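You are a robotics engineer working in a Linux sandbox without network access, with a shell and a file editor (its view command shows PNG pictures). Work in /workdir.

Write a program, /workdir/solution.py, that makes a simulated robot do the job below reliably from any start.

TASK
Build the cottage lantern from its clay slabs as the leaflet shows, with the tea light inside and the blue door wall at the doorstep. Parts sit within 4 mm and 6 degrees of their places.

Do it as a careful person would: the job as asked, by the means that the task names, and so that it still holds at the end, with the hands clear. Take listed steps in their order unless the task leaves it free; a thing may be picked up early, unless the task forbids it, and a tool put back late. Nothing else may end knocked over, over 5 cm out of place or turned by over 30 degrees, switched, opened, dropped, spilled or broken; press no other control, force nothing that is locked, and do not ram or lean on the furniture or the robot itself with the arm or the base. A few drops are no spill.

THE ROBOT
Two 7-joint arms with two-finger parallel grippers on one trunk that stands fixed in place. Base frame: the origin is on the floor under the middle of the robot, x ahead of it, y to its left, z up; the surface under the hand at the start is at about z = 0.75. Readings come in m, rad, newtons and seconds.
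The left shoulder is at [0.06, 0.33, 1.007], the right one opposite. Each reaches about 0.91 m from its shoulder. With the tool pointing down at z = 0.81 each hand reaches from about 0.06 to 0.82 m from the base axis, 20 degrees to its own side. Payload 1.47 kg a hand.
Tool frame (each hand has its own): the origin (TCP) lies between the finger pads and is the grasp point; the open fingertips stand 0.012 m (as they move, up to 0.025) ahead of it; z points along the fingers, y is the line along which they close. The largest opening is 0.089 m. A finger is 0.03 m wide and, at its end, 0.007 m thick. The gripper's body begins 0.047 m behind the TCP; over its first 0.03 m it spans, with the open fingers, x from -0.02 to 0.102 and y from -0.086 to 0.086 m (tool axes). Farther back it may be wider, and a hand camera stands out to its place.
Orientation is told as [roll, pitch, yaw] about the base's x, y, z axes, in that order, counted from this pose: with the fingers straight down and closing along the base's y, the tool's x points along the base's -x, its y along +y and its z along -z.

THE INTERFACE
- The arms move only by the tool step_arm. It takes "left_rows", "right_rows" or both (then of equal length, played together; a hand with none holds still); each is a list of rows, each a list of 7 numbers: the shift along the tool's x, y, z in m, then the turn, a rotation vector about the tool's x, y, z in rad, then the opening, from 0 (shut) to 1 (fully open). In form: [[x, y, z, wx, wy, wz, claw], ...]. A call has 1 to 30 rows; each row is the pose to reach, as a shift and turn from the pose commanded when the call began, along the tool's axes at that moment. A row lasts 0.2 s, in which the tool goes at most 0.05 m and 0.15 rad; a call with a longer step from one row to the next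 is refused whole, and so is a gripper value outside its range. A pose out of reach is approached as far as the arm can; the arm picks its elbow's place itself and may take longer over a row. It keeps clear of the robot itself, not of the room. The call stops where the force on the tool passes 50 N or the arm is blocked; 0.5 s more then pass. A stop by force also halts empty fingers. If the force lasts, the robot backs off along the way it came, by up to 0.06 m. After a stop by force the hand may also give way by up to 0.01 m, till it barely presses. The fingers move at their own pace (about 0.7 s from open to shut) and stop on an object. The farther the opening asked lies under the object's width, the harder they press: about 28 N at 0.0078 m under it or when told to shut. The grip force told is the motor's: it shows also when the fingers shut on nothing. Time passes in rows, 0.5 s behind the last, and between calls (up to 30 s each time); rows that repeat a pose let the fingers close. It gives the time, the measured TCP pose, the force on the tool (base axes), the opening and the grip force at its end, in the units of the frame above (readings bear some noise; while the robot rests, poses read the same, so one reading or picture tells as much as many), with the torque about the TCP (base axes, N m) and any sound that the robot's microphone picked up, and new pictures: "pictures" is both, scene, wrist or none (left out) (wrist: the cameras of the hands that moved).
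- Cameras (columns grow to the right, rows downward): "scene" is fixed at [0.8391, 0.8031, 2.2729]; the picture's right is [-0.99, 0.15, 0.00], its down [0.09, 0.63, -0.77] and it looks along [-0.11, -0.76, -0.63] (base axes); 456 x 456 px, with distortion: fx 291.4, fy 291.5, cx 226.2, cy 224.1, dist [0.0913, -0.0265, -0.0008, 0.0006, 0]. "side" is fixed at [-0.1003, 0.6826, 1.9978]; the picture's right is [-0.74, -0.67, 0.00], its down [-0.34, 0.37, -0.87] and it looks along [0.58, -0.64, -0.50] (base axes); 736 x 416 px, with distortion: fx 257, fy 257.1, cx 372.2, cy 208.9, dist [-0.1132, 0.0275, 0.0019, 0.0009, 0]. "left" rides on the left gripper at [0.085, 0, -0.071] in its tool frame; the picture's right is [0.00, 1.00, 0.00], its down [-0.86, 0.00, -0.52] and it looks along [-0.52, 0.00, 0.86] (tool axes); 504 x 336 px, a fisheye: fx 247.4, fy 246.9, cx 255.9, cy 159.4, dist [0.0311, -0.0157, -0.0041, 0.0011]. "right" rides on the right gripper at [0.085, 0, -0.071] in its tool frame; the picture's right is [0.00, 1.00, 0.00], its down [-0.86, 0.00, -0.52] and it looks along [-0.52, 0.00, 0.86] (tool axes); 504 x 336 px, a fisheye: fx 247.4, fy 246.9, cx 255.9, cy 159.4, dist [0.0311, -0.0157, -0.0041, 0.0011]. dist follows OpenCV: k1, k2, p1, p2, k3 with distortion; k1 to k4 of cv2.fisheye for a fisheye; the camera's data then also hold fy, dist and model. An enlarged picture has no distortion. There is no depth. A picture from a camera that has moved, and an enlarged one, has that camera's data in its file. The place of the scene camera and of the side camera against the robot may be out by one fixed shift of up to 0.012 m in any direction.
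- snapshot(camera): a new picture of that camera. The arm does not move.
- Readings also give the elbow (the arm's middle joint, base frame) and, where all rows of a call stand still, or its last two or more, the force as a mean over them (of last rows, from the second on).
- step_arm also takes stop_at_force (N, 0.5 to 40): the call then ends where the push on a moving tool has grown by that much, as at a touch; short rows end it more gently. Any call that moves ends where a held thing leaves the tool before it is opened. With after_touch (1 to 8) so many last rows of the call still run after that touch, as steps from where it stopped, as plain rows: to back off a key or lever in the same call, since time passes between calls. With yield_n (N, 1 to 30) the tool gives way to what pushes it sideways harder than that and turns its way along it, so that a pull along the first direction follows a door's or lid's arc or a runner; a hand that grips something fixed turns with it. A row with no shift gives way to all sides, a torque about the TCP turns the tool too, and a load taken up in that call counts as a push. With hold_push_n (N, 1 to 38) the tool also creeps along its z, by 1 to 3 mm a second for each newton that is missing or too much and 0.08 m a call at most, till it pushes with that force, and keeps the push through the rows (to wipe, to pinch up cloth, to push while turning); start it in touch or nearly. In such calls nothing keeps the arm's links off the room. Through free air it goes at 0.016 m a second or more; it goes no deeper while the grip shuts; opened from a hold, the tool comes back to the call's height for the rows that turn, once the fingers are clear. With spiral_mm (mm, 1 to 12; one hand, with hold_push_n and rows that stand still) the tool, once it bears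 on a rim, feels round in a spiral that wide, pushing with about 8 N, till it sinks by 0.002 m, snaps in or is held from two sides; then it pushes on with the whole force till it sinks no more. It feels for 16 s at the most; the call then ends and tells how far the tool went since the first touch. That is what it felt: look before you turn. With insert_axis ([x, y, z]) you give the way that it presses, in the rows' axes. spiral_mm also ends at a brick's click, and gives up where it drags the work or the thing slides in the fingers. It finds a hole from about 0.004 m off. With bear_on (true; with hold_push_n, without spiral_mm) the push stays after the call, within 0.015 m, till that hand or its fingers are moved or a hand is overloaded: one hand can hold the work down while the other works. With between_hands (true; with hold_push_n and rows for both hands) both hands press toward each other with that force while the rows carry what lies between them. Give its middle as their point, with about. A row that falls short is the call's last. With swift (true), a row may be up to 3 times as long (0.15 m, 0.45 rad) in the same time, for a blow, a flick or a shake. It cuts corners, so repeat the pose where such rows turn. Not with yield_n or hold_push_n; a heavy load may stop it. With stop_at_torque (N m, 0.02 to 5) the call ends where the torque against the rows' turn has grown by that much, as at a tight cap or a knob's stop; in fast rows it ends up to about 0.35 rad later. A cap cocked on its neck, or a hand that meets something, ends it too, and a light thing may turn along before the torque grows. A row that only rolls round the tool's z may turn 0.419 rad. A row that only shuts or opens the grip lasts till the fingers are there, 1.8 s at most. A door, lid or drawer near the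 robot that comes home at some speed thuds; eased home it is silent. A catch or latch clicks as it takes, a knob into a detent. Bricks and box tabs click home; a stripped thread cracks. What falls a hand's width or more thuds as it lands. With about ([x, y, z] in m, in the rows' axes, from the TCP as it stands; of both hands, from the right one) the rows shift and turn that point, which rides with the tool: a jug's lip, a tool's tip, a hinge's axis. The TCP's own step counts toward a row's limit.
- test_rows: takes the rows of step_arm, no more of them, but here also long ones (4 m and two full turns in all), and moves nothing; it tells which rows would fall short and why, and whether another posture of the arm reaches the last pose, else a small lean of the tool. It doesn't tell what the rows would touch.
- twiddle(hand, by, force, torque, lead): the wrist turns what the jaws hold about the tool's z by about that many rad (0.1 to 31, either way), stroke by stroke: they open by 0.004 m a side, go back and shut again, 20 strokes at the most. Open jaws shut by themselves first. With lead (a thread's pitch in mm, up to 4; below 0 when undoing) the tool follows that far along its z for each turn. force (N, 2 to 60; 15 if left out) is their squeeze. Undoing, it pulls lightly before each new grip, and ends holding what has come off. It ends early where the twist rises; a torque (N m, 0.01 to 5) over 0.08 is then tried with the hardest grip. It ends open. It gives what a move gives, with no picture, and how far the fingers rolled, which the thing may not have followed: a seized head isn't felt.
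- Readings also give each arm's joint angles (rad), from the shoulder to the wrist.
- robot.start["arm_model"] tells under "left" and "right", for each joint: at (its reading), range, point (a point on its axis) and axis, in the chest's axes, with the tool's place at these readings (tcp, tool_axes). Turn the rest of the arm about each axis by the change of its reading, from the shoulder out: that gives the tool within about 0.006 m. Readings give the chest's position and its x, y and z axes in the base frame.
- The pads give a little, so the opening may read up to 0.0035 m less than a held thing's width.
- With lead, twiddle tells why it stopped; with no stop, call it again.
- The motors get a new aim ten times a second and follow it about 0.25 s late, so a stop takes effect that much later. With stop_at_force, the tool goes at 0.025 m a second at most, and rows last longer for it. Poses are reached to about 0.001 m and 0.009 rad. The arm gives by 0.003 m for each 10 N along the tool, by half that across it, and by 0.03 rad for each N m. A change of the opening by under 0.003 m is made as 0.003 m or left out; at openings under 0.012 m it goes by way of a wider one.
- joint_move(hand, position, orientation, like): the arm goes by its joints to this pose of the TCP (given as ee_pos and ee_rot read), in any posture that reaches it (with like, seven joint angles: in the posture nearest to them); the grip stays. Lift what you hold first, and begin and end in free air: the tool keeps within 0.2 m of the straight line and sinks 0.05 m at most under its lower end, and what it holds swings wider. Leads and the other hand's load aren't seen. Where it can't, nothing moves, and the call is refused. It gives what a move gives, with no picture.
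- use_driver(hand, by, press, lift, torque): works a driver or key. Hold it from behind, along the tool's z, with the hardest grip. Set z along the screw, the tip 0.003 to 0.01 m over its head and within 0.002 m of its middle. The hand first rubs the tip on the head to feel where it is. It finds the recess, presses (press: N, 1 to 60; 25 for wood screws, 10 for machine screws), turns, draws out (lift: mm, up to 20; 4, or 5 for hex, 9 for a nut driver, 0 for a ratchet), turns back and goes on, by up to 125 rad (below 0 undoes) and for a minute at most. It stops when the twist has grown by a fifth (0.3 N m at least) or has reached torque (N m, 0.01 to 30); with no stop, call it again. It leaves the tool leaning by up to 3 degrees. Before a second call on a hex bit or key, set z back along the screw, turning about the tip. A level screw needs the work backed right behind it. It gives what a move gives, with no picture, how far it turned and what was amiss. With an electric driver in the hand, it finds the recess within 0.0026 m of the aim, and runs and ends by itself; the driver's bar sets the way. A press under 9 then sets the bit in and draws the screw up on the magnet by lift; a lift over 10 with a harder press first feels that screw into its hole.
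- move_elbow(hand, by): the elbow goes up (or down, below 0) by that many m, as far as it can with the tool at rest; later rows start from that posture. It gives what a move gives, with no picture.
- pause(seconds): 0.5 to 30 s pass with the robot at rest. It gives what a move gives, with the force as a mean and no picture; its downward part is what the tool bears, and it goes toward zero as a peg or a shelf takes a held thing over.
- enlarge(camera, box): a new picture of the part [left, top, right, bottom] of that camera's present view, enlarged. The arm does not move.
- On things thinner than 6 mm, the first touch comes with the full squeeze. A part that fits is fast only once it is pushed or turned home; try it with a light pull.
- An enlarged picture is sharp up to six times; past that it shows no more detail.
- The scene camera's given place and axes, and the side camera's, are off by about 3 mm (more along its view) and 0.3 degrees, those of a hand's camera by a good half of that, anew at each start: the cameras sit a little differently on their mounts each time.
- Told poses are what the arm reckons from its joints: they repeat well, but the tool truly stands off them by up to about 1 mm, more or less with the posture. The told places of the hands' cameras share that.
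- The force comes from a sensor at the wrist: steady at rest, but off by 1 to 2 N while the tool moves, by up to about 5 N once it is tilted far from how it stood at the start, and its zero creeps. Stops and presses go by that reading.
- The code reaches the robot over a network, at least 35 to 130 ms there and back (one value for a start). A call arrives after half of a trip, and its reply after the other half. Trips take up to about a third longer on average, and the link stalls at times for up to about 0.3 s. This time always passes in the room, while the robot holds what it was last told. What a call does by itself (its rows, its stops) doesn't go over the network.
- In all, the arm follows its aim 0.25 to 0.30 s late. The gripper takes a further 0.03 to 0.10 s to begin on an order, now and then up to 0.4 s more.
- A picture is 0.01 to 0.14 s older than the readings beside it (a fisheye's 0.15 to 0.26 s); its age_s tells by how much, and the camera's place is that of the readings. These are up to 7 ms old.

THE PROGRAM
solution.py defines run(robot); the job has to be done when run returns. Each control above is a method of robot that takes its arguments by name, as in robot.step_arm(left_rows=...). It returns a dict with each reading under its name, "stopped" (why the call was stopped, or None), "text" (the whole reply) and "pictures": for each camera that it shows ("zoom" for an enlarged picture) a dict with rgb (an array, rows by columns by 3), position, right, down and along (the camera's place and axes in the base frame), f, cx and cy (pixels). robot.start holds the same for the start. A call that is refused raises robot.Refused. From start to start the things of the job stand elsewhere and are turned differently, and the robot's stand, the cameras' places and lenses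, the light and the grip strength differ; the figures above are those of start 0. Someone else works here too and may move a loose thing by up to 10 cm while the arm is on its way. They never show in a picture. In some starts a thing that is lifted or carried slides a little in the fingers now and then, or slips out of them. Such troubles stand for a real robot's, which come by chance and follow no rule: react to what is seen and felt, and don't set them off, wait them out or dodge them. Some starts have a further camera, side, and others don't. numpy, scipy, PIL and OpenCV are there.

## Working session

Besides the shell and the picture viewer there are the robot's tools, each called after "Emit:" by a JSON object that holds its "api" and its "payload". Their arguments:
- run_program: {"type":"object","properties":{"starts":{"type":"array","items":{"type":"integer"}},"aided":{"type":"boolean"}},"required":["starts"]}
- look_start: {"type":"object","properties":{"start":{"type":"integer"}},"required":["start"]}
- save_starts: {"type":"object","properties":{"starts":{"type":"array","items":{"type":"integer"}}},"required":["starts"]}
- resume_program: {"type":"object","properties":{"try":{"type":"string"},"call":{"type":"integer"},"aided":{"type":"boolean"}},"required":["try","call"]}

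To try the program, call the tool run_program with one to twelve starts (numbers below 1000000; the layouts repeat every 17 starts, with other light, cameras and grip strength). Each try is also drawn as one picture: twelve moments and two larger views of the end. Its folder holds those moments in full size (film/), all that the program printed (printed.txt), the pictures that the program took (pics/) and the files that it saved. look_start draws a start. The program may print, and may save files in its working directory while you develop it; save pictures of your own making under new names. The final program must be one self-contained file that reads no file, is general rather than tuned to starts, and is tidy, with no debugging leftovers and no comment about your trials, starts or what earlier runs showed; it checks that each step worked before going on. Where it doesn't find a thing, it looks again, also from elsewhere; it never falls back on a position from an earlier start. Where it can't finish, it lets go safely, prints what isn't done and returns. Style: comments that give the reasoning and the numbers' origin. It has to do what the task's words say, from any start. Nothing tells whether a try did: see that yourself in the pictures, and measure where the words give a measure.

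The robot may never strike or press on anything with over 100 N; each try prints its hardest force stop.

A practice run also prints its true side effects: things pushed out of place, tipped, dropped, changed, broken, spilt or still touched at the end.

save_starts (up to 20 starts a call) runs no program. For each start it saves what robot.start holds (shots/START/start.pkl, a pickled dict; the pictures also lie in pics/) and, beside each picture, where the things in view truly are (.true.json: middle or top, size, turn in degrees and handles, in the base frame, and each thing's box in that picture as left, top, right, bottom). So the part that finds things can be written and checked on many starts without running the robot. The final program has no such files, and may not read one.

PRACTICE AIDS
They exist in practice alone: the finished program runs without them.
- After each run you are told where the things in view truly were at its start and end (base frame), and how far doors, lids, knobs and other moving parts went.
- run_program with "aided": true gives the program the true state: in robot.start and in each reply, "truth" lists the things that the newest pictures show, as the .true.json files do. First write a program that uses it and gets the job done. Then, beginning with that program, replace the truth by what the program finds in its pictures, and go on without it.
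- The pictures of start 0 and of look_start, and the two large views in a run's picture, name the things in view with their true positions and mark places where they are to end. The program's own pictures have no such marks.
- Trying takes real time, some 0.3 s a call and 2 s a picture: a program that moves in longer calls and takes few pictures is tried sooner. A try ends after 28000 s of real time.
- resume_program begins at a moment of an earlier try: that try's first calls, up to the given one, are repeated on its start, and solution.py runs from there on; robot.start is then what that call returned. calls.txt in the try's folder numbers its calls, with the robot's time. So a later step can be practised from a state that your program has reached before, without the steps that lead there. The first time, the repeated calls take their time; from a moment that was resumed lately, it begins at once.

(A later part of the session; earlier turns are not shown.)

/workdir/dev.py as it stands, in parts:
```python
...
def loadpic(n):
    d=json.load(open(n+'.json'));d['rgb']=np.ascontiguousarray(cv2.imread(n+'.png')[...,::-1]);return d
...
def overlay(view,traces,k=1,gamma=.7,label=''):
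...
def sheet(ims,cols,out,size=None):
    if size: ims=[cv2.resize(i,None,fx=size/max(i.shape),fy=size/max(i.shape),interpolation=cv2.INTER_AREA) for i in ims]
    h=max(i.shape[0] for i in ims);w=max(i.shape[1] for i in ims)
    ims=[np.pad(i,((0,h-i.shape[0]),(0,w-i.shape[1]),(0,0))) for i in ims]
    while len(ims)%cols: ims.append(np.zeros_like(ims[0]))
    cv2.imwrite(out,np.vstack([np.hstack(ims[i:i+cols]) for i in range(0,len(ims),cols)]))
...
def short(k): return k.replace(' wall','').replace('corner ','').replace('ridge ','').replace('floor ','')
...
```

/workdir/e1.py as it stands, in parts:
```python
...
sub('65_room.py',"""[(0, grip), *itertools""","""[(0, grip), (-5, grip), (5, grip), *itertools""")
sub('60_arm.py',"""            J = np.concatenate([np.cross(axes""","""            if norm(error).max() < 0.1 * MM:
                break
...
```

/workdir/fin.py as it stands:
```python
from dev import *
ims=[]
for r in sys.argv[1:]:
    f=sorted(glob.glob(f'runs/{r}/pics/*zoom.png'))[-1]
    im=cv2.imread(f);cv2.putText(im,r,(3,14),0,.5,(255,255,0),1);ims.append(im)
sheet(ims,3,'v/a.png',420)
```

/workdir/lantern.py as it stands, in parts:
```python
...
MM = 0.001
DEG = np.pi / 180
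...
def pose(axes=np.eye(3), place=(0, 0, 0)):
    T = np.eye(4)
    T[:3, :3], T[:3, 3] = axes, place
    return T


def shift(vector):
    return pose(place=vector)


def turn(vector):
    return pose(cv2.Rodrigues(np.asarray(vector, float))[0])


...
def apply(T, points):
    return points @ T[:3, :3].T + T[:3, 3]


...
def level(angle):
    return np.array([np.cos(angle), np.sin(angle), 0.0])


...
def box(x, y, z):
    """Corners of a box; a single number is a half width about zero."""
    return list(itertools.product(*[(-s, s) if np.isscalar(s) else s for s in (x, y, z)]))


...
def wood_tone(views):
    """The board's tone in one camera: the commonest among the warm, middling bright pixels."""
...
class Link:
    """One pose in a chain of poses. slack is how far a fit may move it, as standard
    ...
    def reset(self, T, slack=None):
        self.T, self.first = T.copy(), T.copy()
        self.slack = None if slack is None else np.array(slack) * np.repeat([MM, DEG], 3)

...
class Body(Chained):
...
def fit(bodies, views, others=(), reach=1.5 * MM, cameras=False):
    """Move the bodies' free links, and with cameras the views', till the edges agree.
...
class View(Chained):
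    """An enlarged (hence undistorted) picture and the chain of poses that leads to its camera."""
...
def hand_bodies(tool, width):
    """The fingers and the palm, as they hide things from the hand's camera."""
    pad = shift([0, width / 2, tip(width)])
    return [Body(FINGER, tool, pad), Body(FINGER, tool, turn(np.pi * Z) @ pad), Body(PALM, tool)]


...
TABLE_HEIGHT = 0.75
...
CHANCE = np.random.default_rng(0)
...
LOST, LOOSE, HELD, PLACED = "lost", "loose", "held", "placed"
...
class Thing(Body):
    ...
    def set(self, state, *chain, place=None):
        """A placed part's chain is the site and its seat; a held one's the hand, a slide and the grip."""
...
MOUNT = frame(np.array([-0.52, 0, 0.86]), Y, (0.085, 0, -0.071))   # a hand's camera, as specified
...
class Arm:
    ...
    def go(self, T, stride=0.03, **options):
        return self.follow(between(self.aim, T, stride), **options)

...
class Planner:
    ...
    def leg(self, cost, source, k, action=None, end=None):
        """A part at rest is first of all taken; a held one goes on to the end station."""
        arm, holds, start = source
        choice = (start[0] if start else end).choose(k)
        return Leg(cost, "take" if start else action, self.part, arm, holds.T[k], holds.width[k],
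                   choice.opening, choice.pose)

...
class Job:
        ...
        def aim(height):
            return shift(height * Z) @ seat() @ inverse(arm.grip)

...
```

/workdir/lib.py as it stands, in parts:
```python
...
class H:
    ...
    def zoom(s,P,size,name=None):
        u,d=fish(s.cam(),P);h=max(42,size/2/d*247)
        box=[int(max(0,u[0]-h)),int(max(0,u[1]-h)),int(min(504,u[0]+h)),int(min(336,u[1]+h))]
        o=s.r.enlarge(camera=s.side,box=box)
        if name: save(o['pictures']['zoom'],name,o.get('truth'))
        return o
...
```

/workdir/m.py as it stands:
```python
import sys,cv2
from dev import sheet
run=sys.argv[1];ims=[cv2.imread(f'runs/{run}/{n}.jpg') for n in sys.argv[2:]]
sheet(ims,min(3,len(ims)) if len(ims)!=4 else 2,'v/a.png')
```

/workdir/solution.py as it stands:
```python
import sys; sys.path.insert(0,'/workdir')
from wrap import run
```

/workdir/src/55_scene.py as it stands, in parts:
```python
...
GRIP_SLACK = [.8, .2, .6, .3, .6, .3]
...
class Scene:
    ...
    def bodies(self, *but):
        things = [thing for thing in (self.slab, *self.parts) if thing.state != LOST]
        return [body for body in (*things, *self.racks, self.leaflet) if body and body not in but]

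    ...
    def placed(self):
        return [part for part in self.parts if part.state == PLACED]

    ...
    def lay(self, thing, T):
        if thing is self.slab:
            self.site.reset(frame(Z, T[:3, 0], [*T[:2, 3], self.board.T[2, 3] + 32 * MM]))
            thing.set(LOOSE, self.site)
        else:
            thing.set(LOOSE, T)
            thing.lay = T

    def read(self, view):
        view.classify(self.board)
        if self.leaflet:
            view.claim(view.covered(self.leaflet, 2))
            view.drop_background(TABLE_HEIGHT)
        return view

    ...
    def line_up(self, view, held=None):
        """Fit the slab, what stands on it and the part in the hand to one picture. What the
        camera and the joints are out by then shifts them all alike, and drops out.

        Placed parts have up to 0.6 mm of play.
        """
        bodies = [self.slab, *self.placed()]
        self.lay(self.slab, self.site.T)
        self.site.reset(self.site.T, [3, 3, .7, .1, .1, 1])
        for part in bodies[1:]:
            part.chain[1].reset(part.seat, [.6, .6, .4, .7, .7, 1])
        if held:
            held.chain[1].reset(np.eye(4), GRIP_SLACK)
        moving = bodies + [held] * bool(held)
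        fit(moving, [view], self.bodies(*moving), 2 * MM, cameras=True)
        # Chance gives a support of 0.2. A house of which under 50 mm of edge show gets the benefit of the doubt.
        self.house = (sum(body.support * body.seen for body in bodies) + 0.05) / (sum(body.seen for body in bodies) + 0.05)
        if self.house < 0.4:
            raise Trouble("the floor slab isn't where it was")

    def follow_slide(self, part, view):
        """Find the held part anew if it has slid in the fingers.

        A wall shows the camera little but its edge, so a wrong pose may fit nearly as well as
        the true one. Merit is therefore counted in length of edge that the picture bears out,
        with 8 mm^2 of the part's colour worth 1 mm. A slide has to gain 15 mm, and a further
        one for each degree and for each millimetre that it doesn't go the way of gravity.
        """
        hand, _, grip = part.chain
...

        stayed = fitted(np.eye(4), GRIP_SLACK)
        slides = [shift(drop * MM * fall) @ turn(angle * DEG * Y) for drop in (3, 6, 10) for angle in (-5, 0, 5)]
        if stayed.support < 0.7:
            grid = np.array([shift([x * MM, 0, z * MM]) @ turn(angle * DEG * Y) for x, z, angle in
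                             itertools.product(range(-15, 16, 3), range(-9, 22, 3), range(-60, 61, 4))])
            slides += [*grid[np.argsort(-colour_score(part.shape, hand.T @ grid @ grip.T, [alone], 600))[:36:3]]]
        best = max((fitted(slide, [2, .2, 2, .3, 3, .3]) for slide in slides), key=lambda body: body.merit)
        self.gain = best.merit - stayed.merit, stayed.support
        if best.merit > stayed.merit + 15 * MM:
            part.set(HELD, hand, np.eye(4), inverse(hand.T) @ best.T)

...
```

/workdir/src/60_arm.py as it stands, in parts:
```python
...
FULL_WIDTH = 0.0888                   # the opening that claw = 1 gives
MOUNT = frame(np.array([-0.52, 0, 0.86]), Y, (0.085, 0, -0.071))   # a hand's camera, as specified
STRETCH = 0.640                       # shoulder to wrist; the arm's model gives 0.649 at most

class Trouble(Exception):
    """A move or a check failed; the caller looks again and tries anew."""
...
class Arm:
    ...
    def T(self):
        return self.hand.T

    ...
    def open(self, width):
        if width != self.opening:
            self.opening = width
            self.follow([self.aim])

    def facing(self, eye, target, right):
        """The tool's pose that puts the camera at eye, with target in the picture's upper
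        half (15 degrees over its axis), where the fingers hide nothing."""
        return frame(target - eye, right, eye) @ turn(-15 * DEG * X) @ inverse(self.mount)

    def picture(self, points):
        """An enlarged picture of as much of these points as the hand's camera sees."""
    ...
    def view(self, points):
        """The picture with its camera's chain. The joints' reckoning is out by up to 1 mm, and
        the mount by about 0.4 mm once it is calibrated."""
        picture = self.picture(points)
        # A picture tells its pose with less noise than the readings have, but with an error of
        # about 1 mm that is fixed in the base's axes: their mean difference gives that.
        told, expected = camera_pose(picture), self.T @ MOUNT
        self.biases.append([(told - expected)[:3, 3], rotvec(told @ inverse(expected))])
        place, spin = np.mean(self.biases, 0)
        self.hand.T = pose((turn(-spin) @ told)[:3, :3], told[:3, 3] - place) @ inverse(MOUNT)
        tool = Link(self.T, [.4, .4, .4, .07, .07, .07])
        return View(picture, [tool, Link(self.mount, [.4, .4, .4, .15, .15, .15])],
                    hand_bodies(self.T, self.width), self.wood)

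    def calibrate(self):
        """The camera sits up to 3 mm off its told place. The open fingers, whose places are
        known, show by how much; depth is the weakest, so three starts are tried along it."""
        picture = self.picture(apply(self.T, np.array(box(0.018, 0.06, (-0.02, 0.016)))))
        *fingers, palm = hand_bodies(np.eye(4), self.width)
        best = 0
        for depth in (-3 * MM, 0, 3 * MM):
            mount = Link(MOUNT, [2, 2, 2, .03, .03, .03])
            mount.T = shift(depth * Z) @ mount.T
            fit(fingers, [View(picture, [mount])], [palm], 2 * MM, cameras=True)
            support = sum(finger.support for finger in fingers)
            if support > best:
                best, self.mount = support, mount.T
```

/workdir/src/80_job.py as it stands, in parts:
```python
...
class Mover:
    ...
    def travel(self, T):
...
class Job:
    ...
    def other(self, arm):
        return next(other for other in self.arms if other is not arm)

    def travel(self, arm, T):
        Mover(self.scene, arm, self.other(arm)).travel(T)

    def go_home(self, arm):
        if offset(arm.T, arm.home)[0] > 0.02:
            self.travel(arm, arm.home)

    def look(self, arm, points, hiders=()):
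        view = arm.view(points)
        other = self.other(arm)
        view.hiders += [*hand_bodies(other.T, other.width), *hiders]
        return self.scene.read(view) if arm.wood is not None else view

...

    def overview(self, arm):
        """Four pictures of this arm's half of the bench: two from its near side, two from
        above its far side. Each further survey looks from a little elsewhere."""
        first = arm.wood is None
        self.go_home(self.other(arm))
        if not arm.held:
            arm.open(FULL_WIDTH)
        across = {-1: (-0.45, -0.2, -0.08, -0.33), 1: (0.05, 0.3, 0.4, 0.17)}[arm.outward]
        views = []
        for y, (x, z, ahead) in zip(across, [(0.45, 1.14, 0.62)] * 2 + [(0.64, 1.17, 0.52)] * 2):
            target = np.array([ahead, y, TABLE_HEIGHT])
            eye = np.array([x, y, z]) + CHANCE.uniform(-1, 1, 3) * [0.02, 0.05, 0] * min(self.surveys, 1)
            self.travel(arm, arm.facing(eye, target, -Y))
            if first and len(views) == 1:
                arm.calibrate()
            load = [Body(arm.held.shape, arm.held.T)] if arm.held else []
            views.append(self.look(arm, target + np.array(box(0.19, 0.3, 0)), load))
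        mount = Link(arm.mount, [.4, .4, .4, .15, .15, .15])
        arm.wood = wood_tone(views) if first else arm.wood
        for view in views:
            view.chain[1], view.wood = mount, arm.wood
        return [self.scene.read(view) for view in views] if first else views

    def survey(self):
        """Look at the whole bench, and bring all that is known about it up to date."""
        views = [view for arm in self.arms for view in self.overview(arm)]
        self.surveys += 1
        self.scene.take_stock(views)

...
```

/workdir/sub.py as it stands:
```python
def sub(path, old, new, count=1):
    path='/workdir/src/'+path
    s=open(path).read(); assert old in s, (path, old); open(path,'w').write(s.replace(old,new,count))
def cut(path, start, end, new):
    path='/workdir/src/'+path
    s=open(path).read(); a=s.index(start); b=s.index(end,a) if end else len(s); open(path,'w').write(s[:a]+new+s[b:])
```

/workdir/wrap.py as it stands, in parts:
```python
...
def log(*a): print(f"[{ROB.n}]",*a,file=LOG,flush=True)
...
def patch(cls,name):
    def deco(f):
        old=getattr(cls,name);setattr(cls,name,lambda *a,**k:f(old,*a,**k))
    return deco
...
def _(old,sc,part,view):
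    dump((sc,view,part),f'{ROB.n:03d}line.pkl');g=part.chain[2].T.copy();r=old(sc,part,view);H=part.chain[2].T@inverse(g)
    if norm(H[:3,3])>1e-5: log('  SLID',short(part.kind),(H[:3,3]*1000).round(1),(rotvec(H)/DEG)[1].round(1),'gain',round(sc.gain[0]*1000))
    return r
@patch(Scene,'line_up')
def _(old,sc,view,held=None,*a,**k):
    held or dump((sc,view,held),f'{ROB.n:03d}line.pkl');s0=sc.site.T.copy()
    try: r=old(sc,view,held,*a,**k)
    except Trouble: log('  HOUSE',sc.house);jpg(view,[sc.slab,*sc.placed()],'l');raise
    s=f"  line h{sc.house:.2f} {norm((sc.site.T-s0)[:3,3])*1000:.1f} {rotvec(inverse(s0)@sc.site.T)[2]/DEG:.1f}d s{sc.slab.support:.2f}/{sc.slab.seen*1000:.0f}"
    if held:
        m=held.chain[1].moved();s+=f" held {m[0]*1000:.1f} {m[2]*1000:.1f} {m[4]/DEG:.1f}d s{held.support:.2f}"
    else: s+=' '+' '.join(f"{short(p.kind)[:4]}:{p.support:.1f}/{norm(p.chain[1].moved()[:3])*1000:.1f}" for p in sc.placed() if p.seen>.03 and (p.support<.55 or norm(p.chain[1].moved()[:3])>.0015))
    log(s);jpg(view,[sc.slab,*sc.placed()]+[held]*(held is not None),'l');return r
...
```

```bash
cd /workdir; for s in 8 12 13 14 15 16; do echo == $s; grep -h "BLOCKED\|SLID\|STOP\|SOUND\|HOUSE\|hand over\|park\|NO LEG\|CRASH\|stock" runs/021_start$s/log.txt | cut -c1-130|head -22; done; awk -F'[][]' '$2>=294 && $2<=302' runs/021_start8/log.txt; awk -F'[][]' '$2>=138 && $2<=146 || $2>=280 && $2<=288' runs/021_start14/log.txt;  awk -F'[][]' '$2>=378' runs/021_start8/log.txt; python3 fin.py 021_start{8,12,13,14,15,16}
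```

```text
== 8
[20] stock med 1.2 chimney roof@[ 786 -425  796]t4 crested roof@[ 636 -278  795]t0 post:err3/1d chimney pot@[ 459 -177  762]t180
[52]   SLID post [-1.1  0.3  1. ] -0.3 gain 29
[107] post hand over:l c6.0 t52 w24 at [ 502.   24. 1020.] 1s
[112] post hand over:l c5.9 t45 w24 at [ 501.   21. 1023.] 2s
[320] stock med 0.7 chimney roof@[ 787 -425  796]t4 crested roof@[ 554 -244  795]t0 chimney pot@[ 460 -178  762]t180
== 12
[20] stock med 0.8 beam:err1/6d chimney roof@[ 783 -392  797]t5 crested roof@[ 720 -269  796]t0 chimney pot@[ 464 -282  763]t0
[54]   lower post 1 nudge [0. 0.] to [-0.3 -0.3 14.1] F [-1. -0.  0.] BLOCKED
[57]   lower post 1 nudge [0. 0.] to [-0.1 -0.2 14.9] F [-1. -0.  0.] BLOCKED
[60]   lower post 1 nudge [ 0.2 -1.2] to [ 0.7 -0.6 15.2] F [-0.  0.  1.] BLOCKED
[63]   lower post 1 nudge [-0.2  1.2] to [ 0.2  0.6 15.3] F [-0. -0.  1.] BLOCKED
[66]   lower post 1 nudge [1.2 0.2] to [ 2.1  0.8 16.3] F [-0.  0.  1.] BLOCKED
[116] post hand over:l c5.9 t56 w24 at [ 497.   35. 1025.] 1s
[133]   lower post 1 nudge [0. 0.] to [-0.2  0.1 13.7] F [-0.  1. -1.] BLOCKED
[136]   lower post 1 nudge [0. 0.] to [ 0.3  0.4 13.4] F [-0.  1. -1.] BLOCKED
[139]   lower post 1 nudge [-1.2 -0.2] to [-0.4  0.2 14.4] F [1. 1. 0.] BLOCKED
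[142]   lower post 1 nudge [1.2 0.2] to [ 1.2  0.1 14.9] F [-1.  1. -0.] BLOCKED
[329]   SLID beam [1.8 0.1 3.4] 2.2 gain 30
== 13
[20] stock med 1.4 chimney roof@[ 612 -427  796]t4 crested roof@[ 609 -265  795]t0 chimney pot@[ 784 -288  762]t0
[73]   lower post 1 nudge [0. 0.] to [-0.2 -0.  13.9] F [ 0.  0. -1.] BLOCKED
[76]   lower post 1 nudge [0. 0.] to [ 0.1 -0.1 14.4] F [ 0.  0. -1.] BLOCKED
== 14
[20] stock med 2.0 chimney roof@[ 706 -493  791]t0 crested roof@[ 656 -323  795]t0 chimney pot@[ 558 -217  772]t0
[105]   SLID post [ 1.3 -0.  -3.2] -0.6 gain 49
[108]   lower post 1 nudge [0. 0.] to [ 0.2 -0.4 15. ] F [-0. -1. -1.] BLOCKED
[146]   HOUSE 0.30628588743088686
[165] stock med 1.3 chimney roof@[ 705 -493  791]t0 crested roof@[ 656 -323  795]t0 tea light:err3/0d chimney pot@[ 557 -217  772]
[288]   HOUSE 0.3203078416507638
[307] stock med 1.6 chimney roof@[ 706 -493  791]t0 crested roof@[ 656 -323  795]t0 gable:err4/1d chimney pot@[ 558 -216  772]t0
[334]   lower beam 1 nudge [0. 0.] to [ 0.4  0.6 12.4] F [-0.  0.  1.] BLOCKED
== 15
[20] stock med 0.9 chimney roof@[ 668 -427  796]t4 crested roof@[ 700 -273  794]t0 chimney pot@[ 463 -387  771]t180
[35]   SLID tea light [-1.2  0.   0.3] 4.6 gain 19
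[334] chimney pot NO LEG
== 16
[20] stock med 1.5 beam:err5/7d chimney roof@[ 609 -410  795]t4 crested roof@[ 559 -275  794]t0 chimney pot@[ 400 -393  771]t3
[99] post hand over:l c5.9 t53 w24 at [ 414.   25. 1020.] 2s
[104] post hand over:l c6.1 t53 w24 at [ 406.   22. 1019.] 2s
[214]   SLID window [-0.1  0.1  2.6] -0.0 gain 20
[283]   SLID beam [-0.2 -0.   2.6] -0.1 gain 23
[294]   lower beam 1 nudge [0. 0.] to [0.5 0.7 0.9] F [-0. -1.  0.] 
[297]   line h0.72 0.8 -0.1d s0.69/593 long:0.5/0.5 post:0.4/0.8 shor:0.5/0.6
[297]   check beam s0.82/710 placed [-0.1 -0.1 -0.1]
[297] crested roof take:r c4.3 t30 w10 at [ 633. -286.  840.] 0s
[301]   refit s0.11 c-0.22 moved 3.6 9.5d [ 86.9 100.7  -0.4]
[301] SAY Looking again: the crested roof isn't where it was
[139]   refit s0.84 c0.52 moved 4.3 2.6d [-1.   3.3  0.7]
[143] short grey place:l c0.6 t0 w8 at [623. -12. 826.] 0s
[146]   HOUSE 0.30628588743088686
[146] SAY Looking again: the floor slab isn't where it was
[280]   refit s0.84 c0.85 moved 4.5 0.3d [-1.2  2.8  1.2]
[284] gable place:l c1.6 t15 w8 at [ 617. -133.  883.] 0s
[288]   HOUSE 0.3203078416507638
[288] SAY Looking again: the floor slab isn't where it was
[380]   refit s0.95 c0.91 moved 1.1 179.9d 
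[380] chimney pot take:l c3.0 t15 w21 at [ 455. -178.  786.] 1s
[384]   refit s0.80 c0.80 moved 2.2 5.4d 
[388] chimney pot place:l c2.1 t15 w21 at [682. -17. 958.] 0s
[391]   line h0.77 1.7 0.2d s0.82/68 held 1.0 0.3 0.3d s0.87
[393]   line h0.73 0.7 0.0d s0.80/3 held 0.9 0.2 0.2d s0.84
[394]   lower chimney pot 1 nudge [0. 0.] to [ 0.1 -0.6  0.8] F [-0.  1.  2.] 
[397]   line h0.78 1.2 -0.2d s0.20/5 
[397]   check chimney pot s0.93/121 placed 
[398] SAY The lantern is built.
```

View /workdir/v/a.png

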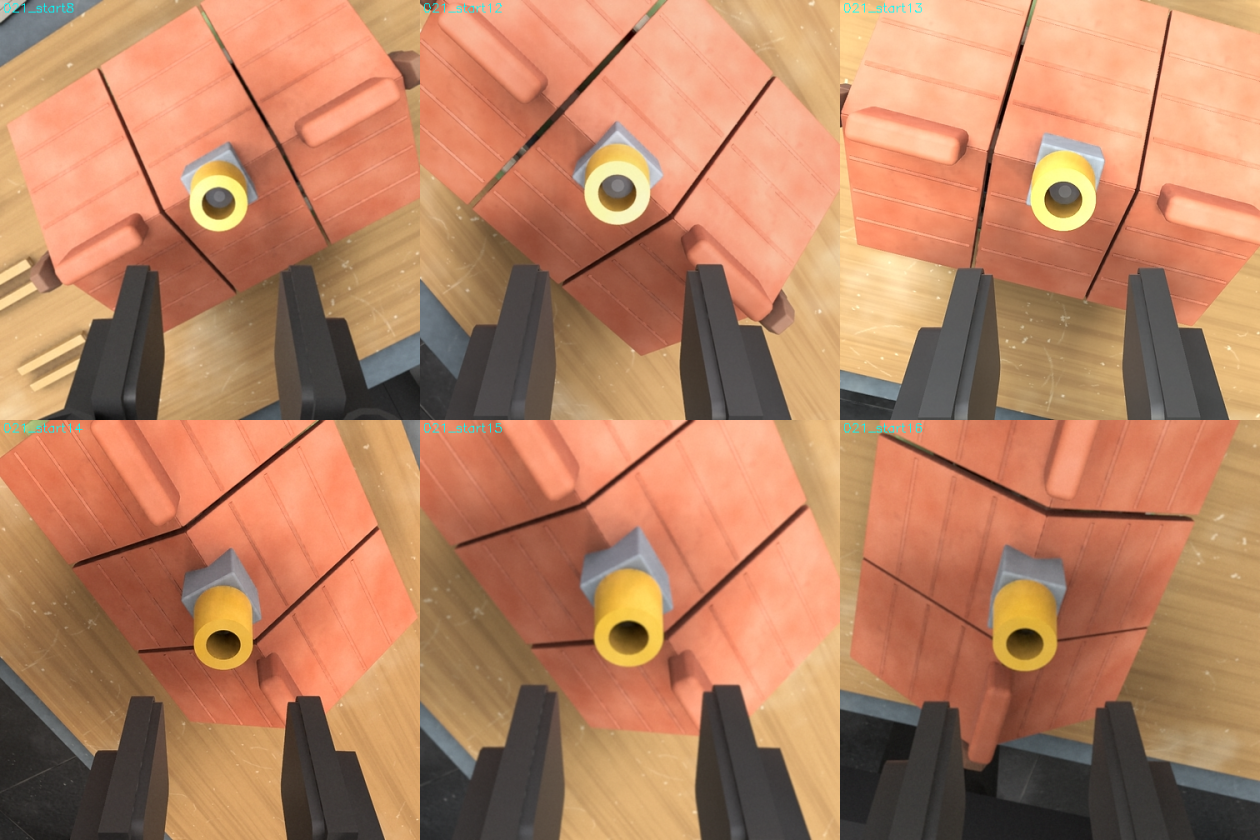

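```bash
cd /workdir; grep -h "take\|refit\|place:\|line\|check\|lower" runs/021_start14/log.txt | cut -c1-100 | sed -n '1,8p;36,72p'; python3 m.py 021_start14 146l 139r 288l 280r
```

```text
[20] tea light take:r c1.4 t0 w38 at [ 420. -248.  794.] 3s
[25]   refit s0.86 c0.62 moved 1.8 0.6d [-0.1 -0.5 -1.4]
[29] tea light place:r c0.7 t0 w38 at [623. -73. 813.] 0s
[33]   line h0.91 1.7 0.2d s0.90/704 held 0.0 -0.1 0.2d s0.73
[35]   line h0.91 0.3 0.0d s0.90/780 held 0.2 -0.1 0.1d s0.78
[36]   lower tea light 1 nudge [0. 0.] to [ 0.5  0.4 -0.3] F [-0. -0.  0.] 
[39]   line h0.89 0.2 0.0d s0.89/845 
[39]   check tea light s0.83/198 placed [ 0.1  0.3 -1.2]
[103]   line h0.79 1.2 -0.3d s0.79/753 held -0.1 -1.1 0.6d s0.89
[105]   line h0.78 1.2 0.0d s0.77/622 held 0.1 0.5 0.3d s0.83
[107]   line h0.77 0.8 0.0d s0.78/630 held 0.1 0.4 0.4d s0.82
[108]   lower post 1 nudge [0. 0.] to [ 0.2 -0.4 15. ] F [-0. -1. -1.] BLOCKED
[110]   line h0.79 0.8 -0.0d s0.78/633 held 0.1 0.5 0.3d s0.82
[111]   lower post 1 nudge [0. 0.] to [-0.1 -0.2  1.1] F [-0. -0.  0.] 
[114]   line h0.78 0.8 0.0d s0.75/793 
[114]   check post s0.92/249 placed [ 0.2 -1.  -0.4]
[114] long grey take:r c0.9 t0 w8 at [470. 128. 804.] 0s
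[119]   refit s0.92 c0.42 moved 2.4 0.6d [-0.2 -0.8 -0.8]
[123] long grey place:r c0.6 t0 w8 at [664. -79. 826.] 0s
[126]   line h0.80 1.7 0.4d s0.77/662 held 0.0 -0.0 -0.2d s0.81
[128]   line h0.80 1.0 -0.4d s0.78/620 held -0.2 0.2 0.1d s0.82
[130]   lower long grey 2 nudge [0. 0.] to [ 0.5 -0.  -0.3] F [ 0. -0.  0.] 
[133]   line h0.82 0.2 0.0d s0.79/499 
[133]   check long grey s0.95/200 placed [-0.9 -0.1 -0.5]
[133] short grey take:l c0.8 t0 w8 at [471. 253. 804.] 1s
[139]   refit s0.84 c0.52 moved 4.3 2.6d [-1.   3.3  0.7]
[143] short grey place:l c0.6 t0 w8 at [623. -12. 826.] 0s
[165] short grey place:l c0.5 t0 w8 at [622. -11. 825.] 0s
[167]   line h0.71 4.0 -0.0d s0.59/417 held -0.3 0.1 -0.0d s0.82
[169]   line h0.80 1.2 0.0d s0.76/297 held -0.2 0.3 0.3d s0.82
[171]   lower short grey 2 nudge [0. 0.] to [ 0.1 -0.1 -0.4] F [0. 0. 1.] 
[174]   line h0.77 1.7 -0.0d s0.68/278 
[174]   check short grey s0.88/106 placed [4.3 1.9 0.6]
[174] short grey take:l c3.3 t15 w8 at [540. 253. 808.] 1s
[179]   refit s0.83 c0.91 moved 3.7 1.6d [ 2.  -3.3  0.9]
[183] short grey place:l c2.1 t15 w8 at [ 618. -138.  830.] 0s
[186]   line h0.76 1.9 0.3d s0.69/344 held -0.2 0.3 0.2d s0.83
[188]   line h0.80 0.4 -0.0d s0.69/310 held -0.2 0.4 0.3d s0.85
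[190]   lower short grey 2 nudge [0. 0.] to [ 0.5 -0.1  0.3] F [0. 0. 1.] 
[193]   line h0.79 1.9 -0.2d s0.69/433 
[193]   check short grey s0.91/57 placed [2.9 2.  0.6]
[193] door take:r c0.8 t0 w8 at [539. 118. 804.] 0s
[199]   refit s0.96 c0.92 moved 2.1 0.9d [-0.2  1.1  0.1]
[203] door place:r c0.5 t0 w8 at [577. -81. 825.] 0s
[206]   line h0.67 3.5 0.2d s0.77/501 held 0.1 -0.0 0.1d s0.91
```

View /workdir/v/a.png

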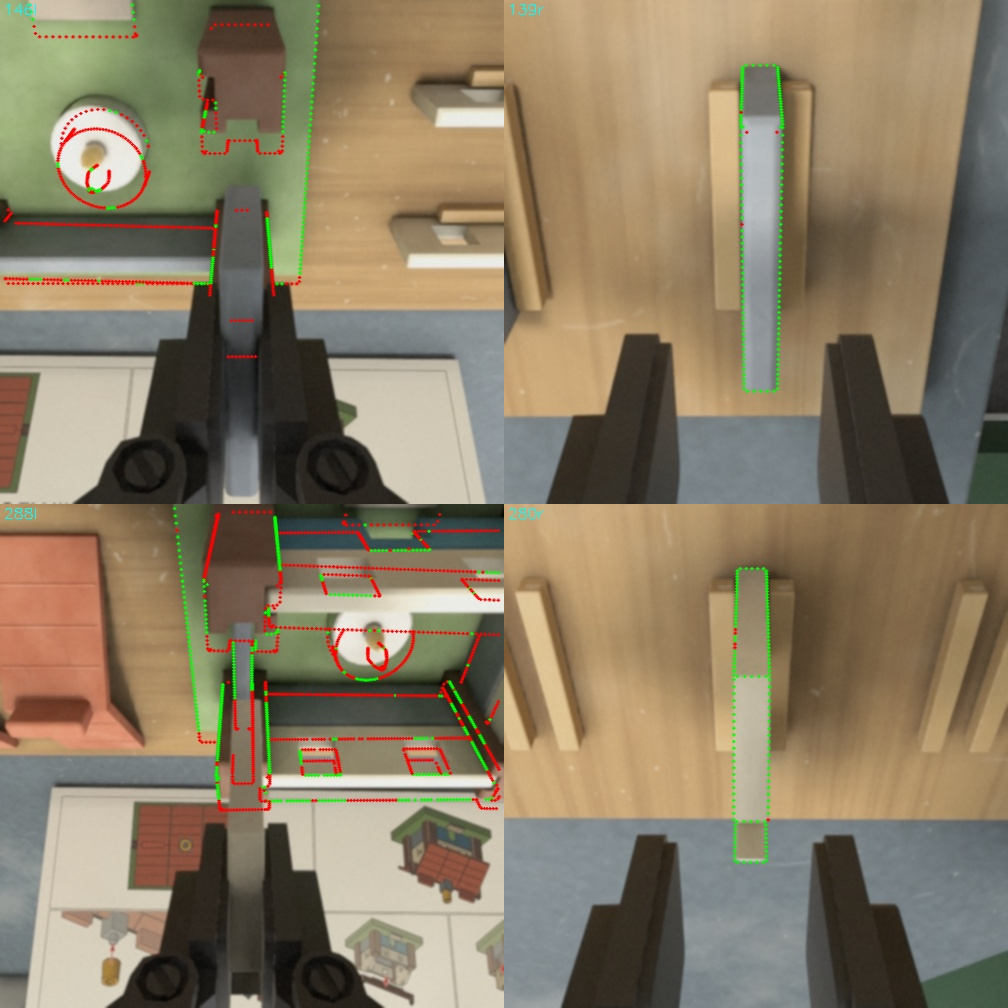

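```bash
cd /workdir; cat > t29.py <<'E'
from dev import *
# replay the calibration of runs; compare with the truth-based error seen in the logs
def calpics(r):
    fs=sorted(glob.glob(f'runs/{r}/pics/*zoom.json'))[:10]
    return [fs[1][:-5],fs[6][:-5]]
if __name__=='__main__':
  ims=[]
  for r in sys.argv[1:]:
    for side,f in zip('rl',calpics(r)):
        p=loadpic(f);*fingers,palm=hand_bodies(np.eye(4),.0888);res=[]
        for depth in (-3,0,3):
            mount=Link(MOUNT,[2,2,2,.03,.03,.03]);mount.T=shift(depth*MM*Z)@mount.T
            v=View(p,[mount]);tr=fit(fingers,[v],[palm],2*MM,cameras=True)
            res.append((sum(f.support for f in fingers),(mount.T-MOUNT)[:3,3]*1000,overlay(v,tr,gamma=.5,label=r+side)))
        print(r,side,[(round(a,2),b.round(1).tolist()) for a,b,_ in res]);ims.append(max(res,key=lambda x:x[0])[2])
  sheet(ims[:4],2,'v/a.png')
E
python3 t29.py 021_start14 021_start12
```

```text
021_start14 r [(np.float64(1.23), [0.3, -1.5, -0.5]), (np.float64(1.23), [0.2, -1.5, -0.4]), (np.float64(1.12), [0.2, -1.4, 0.3])]
021_start14 l [(np.float64(0.66), [0.9, -1.4, -1.7]), (np.float64(0.65), [0.8, -1.4, -1.6]), (np.float64(0.69), [1.2, -1.1, 1.6])]
021_start12 r [(np.float64(1.1), [-0.5, -0.2, 0.1]), (np.float64(1.1), [-0.5, -0.2, 0.1]), (np.float64(1.02), [-0.4, -0.1, 1.1])]
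021_start12 l [(np.float64(1.09), [-1.0, -0.2, -1.2]), (np.float64(1.09), [-1.1, -0.2, -1.2]), (np.float64(0.96), [-0.8, -0.2, 0.1])]
```

View /workdir/v/a.png

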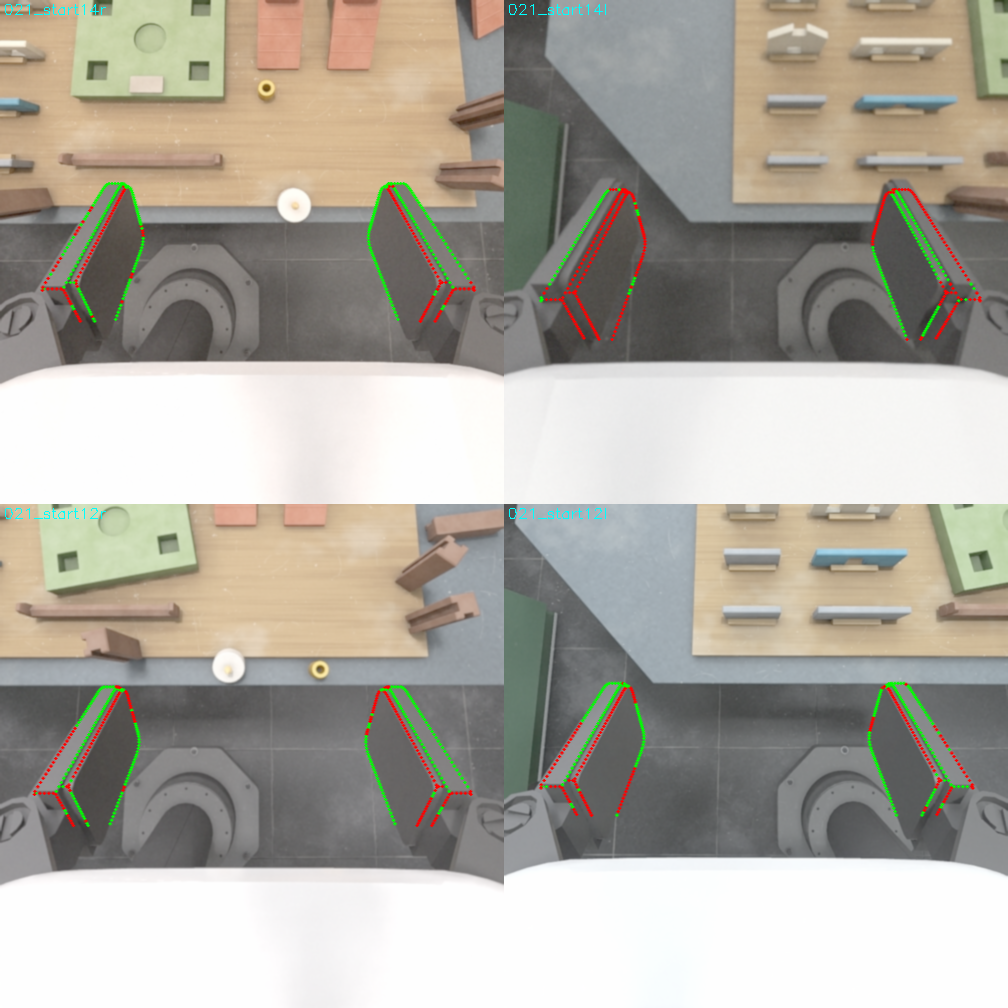

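```bash
cd /workdir; cat > t30.py <<'E'
from t29 import *
for r in sys.argv[1:]:
    r=os.path.basename(r);o=''
    for side,f in zip('rl',calpics(r)):
        p=loadpic(f);*fingers,palm=hand_bodies(np.eye(4),.0888);t=time.time()
        for seeds,reach in (([d*Z for d in (-3,0,3)],2),(list(itertools.product((-2.5,0,2.5),repeat=3)),1.5)):
            res=[];v=View(p,[MOUNT])
            for d in seeds:
                mount=Link(MOUNT,[2,2,2,.03,.03,.03]);mount.T=shift(np.array(d)*MM)@mount.T
                v.chain=[mount];tr=fit(fingers,[v],[palm],reach*MM,cameras=True)
                res.append((sum(f.support for f in fingers),(mount.T-MOUNT)[:3,3]*1000))
            a,b=max(res,key=lambda x:x[0]);o+=f" {a:.2f} {b.round(1)}"
        o+=' |'
    print(r,o,round(time.time()-t,1))
E
python3 t30.py runs/019* runs/020* runs/021*
```

```text
019_start1  1.15 [-1.1  1.2  0.5] 1.15 [-1.1  1.3  0.6] | 1.27 [ 0.5 -0.   1.1] 1.27 [ 0.4 -0.1  1.2] | 0.4
019_start2  1.17 [-0.6  0.4  1.4] 1.17 [-0.6  0.4  1.4] | 1.08 [-0.8 -1.9  2.9] 1.08 [-0.8 -1.9  2.9] | 0.4
019_start3  1.13 [-0.4  0.5 -0.1] 1.13 [-0.4  0.5 -0.1] | 1.10 [-0.7  0.3  0.6] 1.11 [-0.7  0.4  0.6] | 0.4
019_start4  1.15 [ 0.3 -0.4 -3.2] 1.17 [ 0.5 -0.5 -3.3] | 0.87 [-1.6 -0.4  3.9] 1.17 [-4.5  0.6  5. ] | 0.4
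019_start5  1.26 [-2.4  0.1  1.2] 1.26 [-2.4  0.1  1.1] | 1.12 [ 1.  -1.1 -0.6] 1.13 [ 1.  -1.1 -0.6] | 0.4
019_start7  1.20 [-2.1 -1.   0.7] 1.21 [-2.1 -1.1  0.8] | 1.12 [ 1.1  0.4 -0.5] 1.13 [ 1.1  0.4 -0.6] | 0.4
020_start1  1.15 [-1.1  1.3  0.5] 1.16 [-1.1  1.3  0.6] | 1.28 [ 0.5 -0.   1.1] 1.29 [ 0.5 -0.   1.1] | 0.4
020_start10  1.17 [-1.2  1.1 -0.6] 1.17 [-1.2  1.  -0.5] | 1.08 [-0.7  1.1  1.7] 1.08 [-0.7  1.1  1.7] | 0.4
020_start11  1.12 [-0.1 -0.   0.8] 1.12 [-0.1 -0.   0.8] | 0.96 [ 2.4  1.1 -1.7] 0.98 [ 2.5  1.2 -2. ] | 0.4
020_start2  1.15 [-0.6  0.4  1.5] 1.15 [-0.6  0.4  1.5] | 1.08 [-0.8 -1.8  2.8] 1.08 [-0.8 -1.8  2.8] | 0.4
020_start8  1.12 [-0.8 -0.3 -1.4] 1.12 [-0.8 -0.3 -1.4] | 1.03 [-0.5  0.5 -0. ] 1.03 [-0.5  0.5 -0.1] | 0.4
020_start9  1.16 [ 0.2 -0.9  1.9] 1.17 [ 0.2 -1.   1.8] | 1.18 [ 0.4 -0.5  2.7] 1.19 [ 0.5 -0.6  2.6] | 0.4
021_start12  1.10 [-0.5 -0.2  0.1] 1.11 [-0.5 -0.1  0. ] | 1.09 [-1.  -0.2 -1.2] 1.09 [-1.  -0.2 -1.2] | 0.4
021_start13  1.22 [ 2.1  0.9 -1.5] 1.22 [ 2.1  0.9 -1.4] | 0.80 [ 1.5  1.  -2.1] 1.11 [-0.7  2.3 -0.5] | 0.4
021_start14  1.23 [ 0.2 -1.5 -0.4] 1.25 [ 0.3 -1.5 -0.4] | 0.69 [ 1.2 -1.1  1.6] 1.06 [-3.1  0.8  1.2] | 0.4
021_start15  1.08 [-2.2 -0.8  0.6] 1.08 [-2.1 -0.8  0.6] | 1.03 [-2.   0.4  5.6] 1.02 [-2.   0.4  5.6] | 0.4
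021_start16  1.11 [-0.1 -0.5  1.9] 1.12 [-0.  -0.5  1.9] | 1.23 [-1.2  0.4  0.7] 1.23 [-1.2  0.4  0.7] | 0.4
021_start8  1.15 [-0.8 -0.2 -1.5] 1.15 [-0.8 -0.2 -1.5] | 1.06 [-0.6  0.5 -0.2] 1.06 [-0.6  0.5 -0.2] | 0.4
```

```bash
cd /workdir; python3 - <<'E'
from sub import *
cut('60_arm.py','    def calibrate(self):',None,'''    def calibrate(self):
        """The camera sits a few millimetres off its told place. The open fingers, whose places
        are known, show by how much. Their edges lie close together, so the fit is started from
        all round, and the one that bears out most of them is kept."""
        view = View(self.picture(apply(self.T, np.array(box(0.018, 0.06, (-0.02, 0.016))))), [MOUNT])
        *fingers, palm = hand_bodies(np.eye(4), self.width)
        best = 0
        for start in itertools.product((-4, -2, 0, 2, 4), (-3, 0, 3), (-4, 0, 4)):
            mount = Link(MOUNT, [2.5, 2.5, 2.5, .03, .03, .03])
            mount.T, view.chain = shift(np.array(start) * MM) @ MOUNT, [mount]
            fit(fingers, [view], [palm], cameras=True)
            support = sum(finger.support for finger in fingers)
            if support > best:
                best, self.mount = support, mount.T
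''')
cut('80_job.py','    def overview(self, arm):','    def survey(self):','''    def overview(self, arm):
        """Four pictures of this arm's half of the bench: two from its near side, two from
        above its far side. Each further survey looks from a little elsewhere."""
        first = arm.wood is None
        self.go_home(self.other(arm))
        if not arm.held:
            arm.open(FULL_WIDTH)
        if first:   # looking ahead at 45 degrees, the camera has the bright board behind the dark fingers
            eye = np.array([0.5, 0.12 * arm.outward, 1.12])
            self.travel(arm, arm.facing(eye, eye + X - Z, -Y))
            arm.calibrate()
        across = {-1: (-0.2, -0.45, -0.33, -0.08), 1: (0.05, 0.3, 0.4, 0.17)}[arm.outward]
        mount, views = Link(arm.mount, MOUNT_SLACK), []
        for y, (x, z, ahead) in zip(across, [(0.45, 1.14, 0.62)] * 2 + [(0.64, 1.17, 0.52)] * 2):
            target = np.array([ahead, y, TABLE_HEIGHT])
            eye = np.array([x, y, z]) + CHANCE.uniform(-1, 1, 3) * [0.02, 0.05, 0] * min(self.surveys, 1)
            self.travel(arm, arm.facing(eye, target, -Y))
            load = [Body(arm.held.shape, arm.held.T)] if arm.held else []
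            views.append(self.look(arm, target + np.array(box(0.19, 0.3, 0)), load))
            views[-1].chain[1] = mount   # one error for all the pictures of a camera
        if first:
            arm.wood = wood_tone(views)
            for view in views:
                view.wood = arm.wood
                self.scene.read(view)
        return views

''')
sub('60_arm.py','''STRETCH = 0.640''','''MOUNT_SLACK = [.4, .4, .4, .15, .15, .15]   # what it may be out by once it is calibrated
STRETCH = 0.640''')
sub('60_arm.py','Link(self.mount, [.4, .4, .4, .15, .15, .15])','Link(self.mount, MOUNT_SLACK)')
sub('60_arm.py','''The joints' reckoning is out by up to 1 mm, and
        the mount by about 0.4 mm once it is calibrated."""''','''The joints' reckoning is out by up to 1 mm."""''')
cut('55_scene.py','        bodies = [self.slab, *self.placed()]\n        self.lay','    def follow_slide','''        house = [self.slab, *self.placed()]
        moving = house + [held] * bool(held)

        def support_from(site):
            self.lay(self.slab, site)
            self.site.reset(self.site.T, [3, 3, .7, .1, .1, 1])
            for part in house[1:]:
                part.chain[1].reset(part.seat, [.6, .6, .4, .7, .7, 1])
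            if held:
                held.chain[1].reset(np.eye(4), GRIP_SLACK)
            for link in view.chain:
                link.T = link.first
            fit(moving, [view], self.bodies(*moving), 2 * MM, cameras=True)
            # A house of which under 50 mm of edge show gets the benefit of the doubt.
            return (sum(body.support * body.seen for body in house) + 0.05) / (sum(body.seen for body in house) + 0.05)

        # Chance gives a support of 0.2 and a true fit about 0.75. In between, the fit may have
        # caught the wrong ones of the many parallel edges.
        starts = [self.site.T, *[shift(6 * MM * level(k * np.pi / 4)) @ self.site.T for k in range(8)]]
        support = support_from(starts[0])
        if support < 0.6:
            support = support_from(max(starts, key=support_from))
        if support < 0.4:
            support_from(starts[0])
            raise Trouble("the floor slab isn't where it was")

''')
sub('55_scene.py','''        self.gain = best.merit - stayed.merit, stayed.support
''','')
s=open('wrap.py').read()
s=s.replace(",'gain',round(sc.gain[0]*1000))",")")
s=s.replace("def _(old,sc,view,held=None,*a,**k):\n","def _(old,sc,view,held=None,*a,**k):\n    H=lambda B:(sum(b.support*b.seen for b in B)+.05)/(sum(b.seen for b in B)+.05)\n")
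s=s.replace("sc.house","H([sc.slab,*sc.placed()])")
s+='''
@patch(Arm,'calibrate')
def _(old,arm):
    old(arm);log('mount',arm.side,((arm.mount-MOUNT)[:3,3]*1000).round(1))
'''
open('wrap.py','w').write(s)
E
sh build.sh; cat > t31.py <<'E'
from dev import *
H=lambda B:(sum(b.support*b.seen for b in B)+.05)/(sum(b.seen for b in B)+.05)
for f in ('146','288'):
    sc,v,p=load(f'runs/021_start14/{f}line.pkl');sc.read(v);s=sc.site.T.copy();t=time.time()
    sc.line_up(v,p);print(H([sc.slab,*sc.placed()]),(sc.site.T-s)[:3,3]*1000,time.time()-t)
E
python3 t31.py
```

```text
0.7636050722450145 [-5.84 -1.99 -1.07] 0.8946363925933838
0.7508758918362989 [-7.35 -1.3  -1.24] 1.7615153789520264
```

```bash
cd /workdir; cat >> wrap.py <<'E'

# practice-only fault injection
FAULT=float(open('/workdir/fault.txt').read());DONE=set();RNG=None
@patch(Job,'take')
def _(old,job,leg):
    global RNG
    loose=leg.part.state==LOOSE;old(job,leg);arm,part=leg.arm,leg.part
    if RNG is None: RNG=np.random.default_rng(int(abs(ROB.start['left_ee_pos'][0])*1e4)+int(FAULT*1000))
    if loose and arm.held is part and part.kind not in DONE:
        DONE.add(part.kind)
        if RNG.random()<FAULT:
            a=RNG.uniform(15,45);T=pose(place=arm.aim[:3,3]+.01*Z)@turn(level(RNG.uniform(0,6.28))*a*DEG)@pose(arm.aim[:3,:3])
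            arm.go(T,stop_at_force=5);arm.open(min(FULL_WIDTH,arm.pinch+.04));arm.held=None;part.set(LOST,part.T)
            raise Trouble(f'DROP {short(part.kind)}')
E
echo 0.4 > fault.txt; cat > lg.sh <<'E'
# usage: sh lg.sh RUN [pattern]
for d in runs/$1_start*; do echo == $d; grep -h "${2:-SAY\|STOP\|SOUND\|HOUSE\|hand over\|park\|NO LEG\|CRASH\|mount}" $d/log.txt | sed 's/SAY Looking again://' | cut -c1-${3:-110} | head -${4:-40}; done
E
```

```text
(no output)
```

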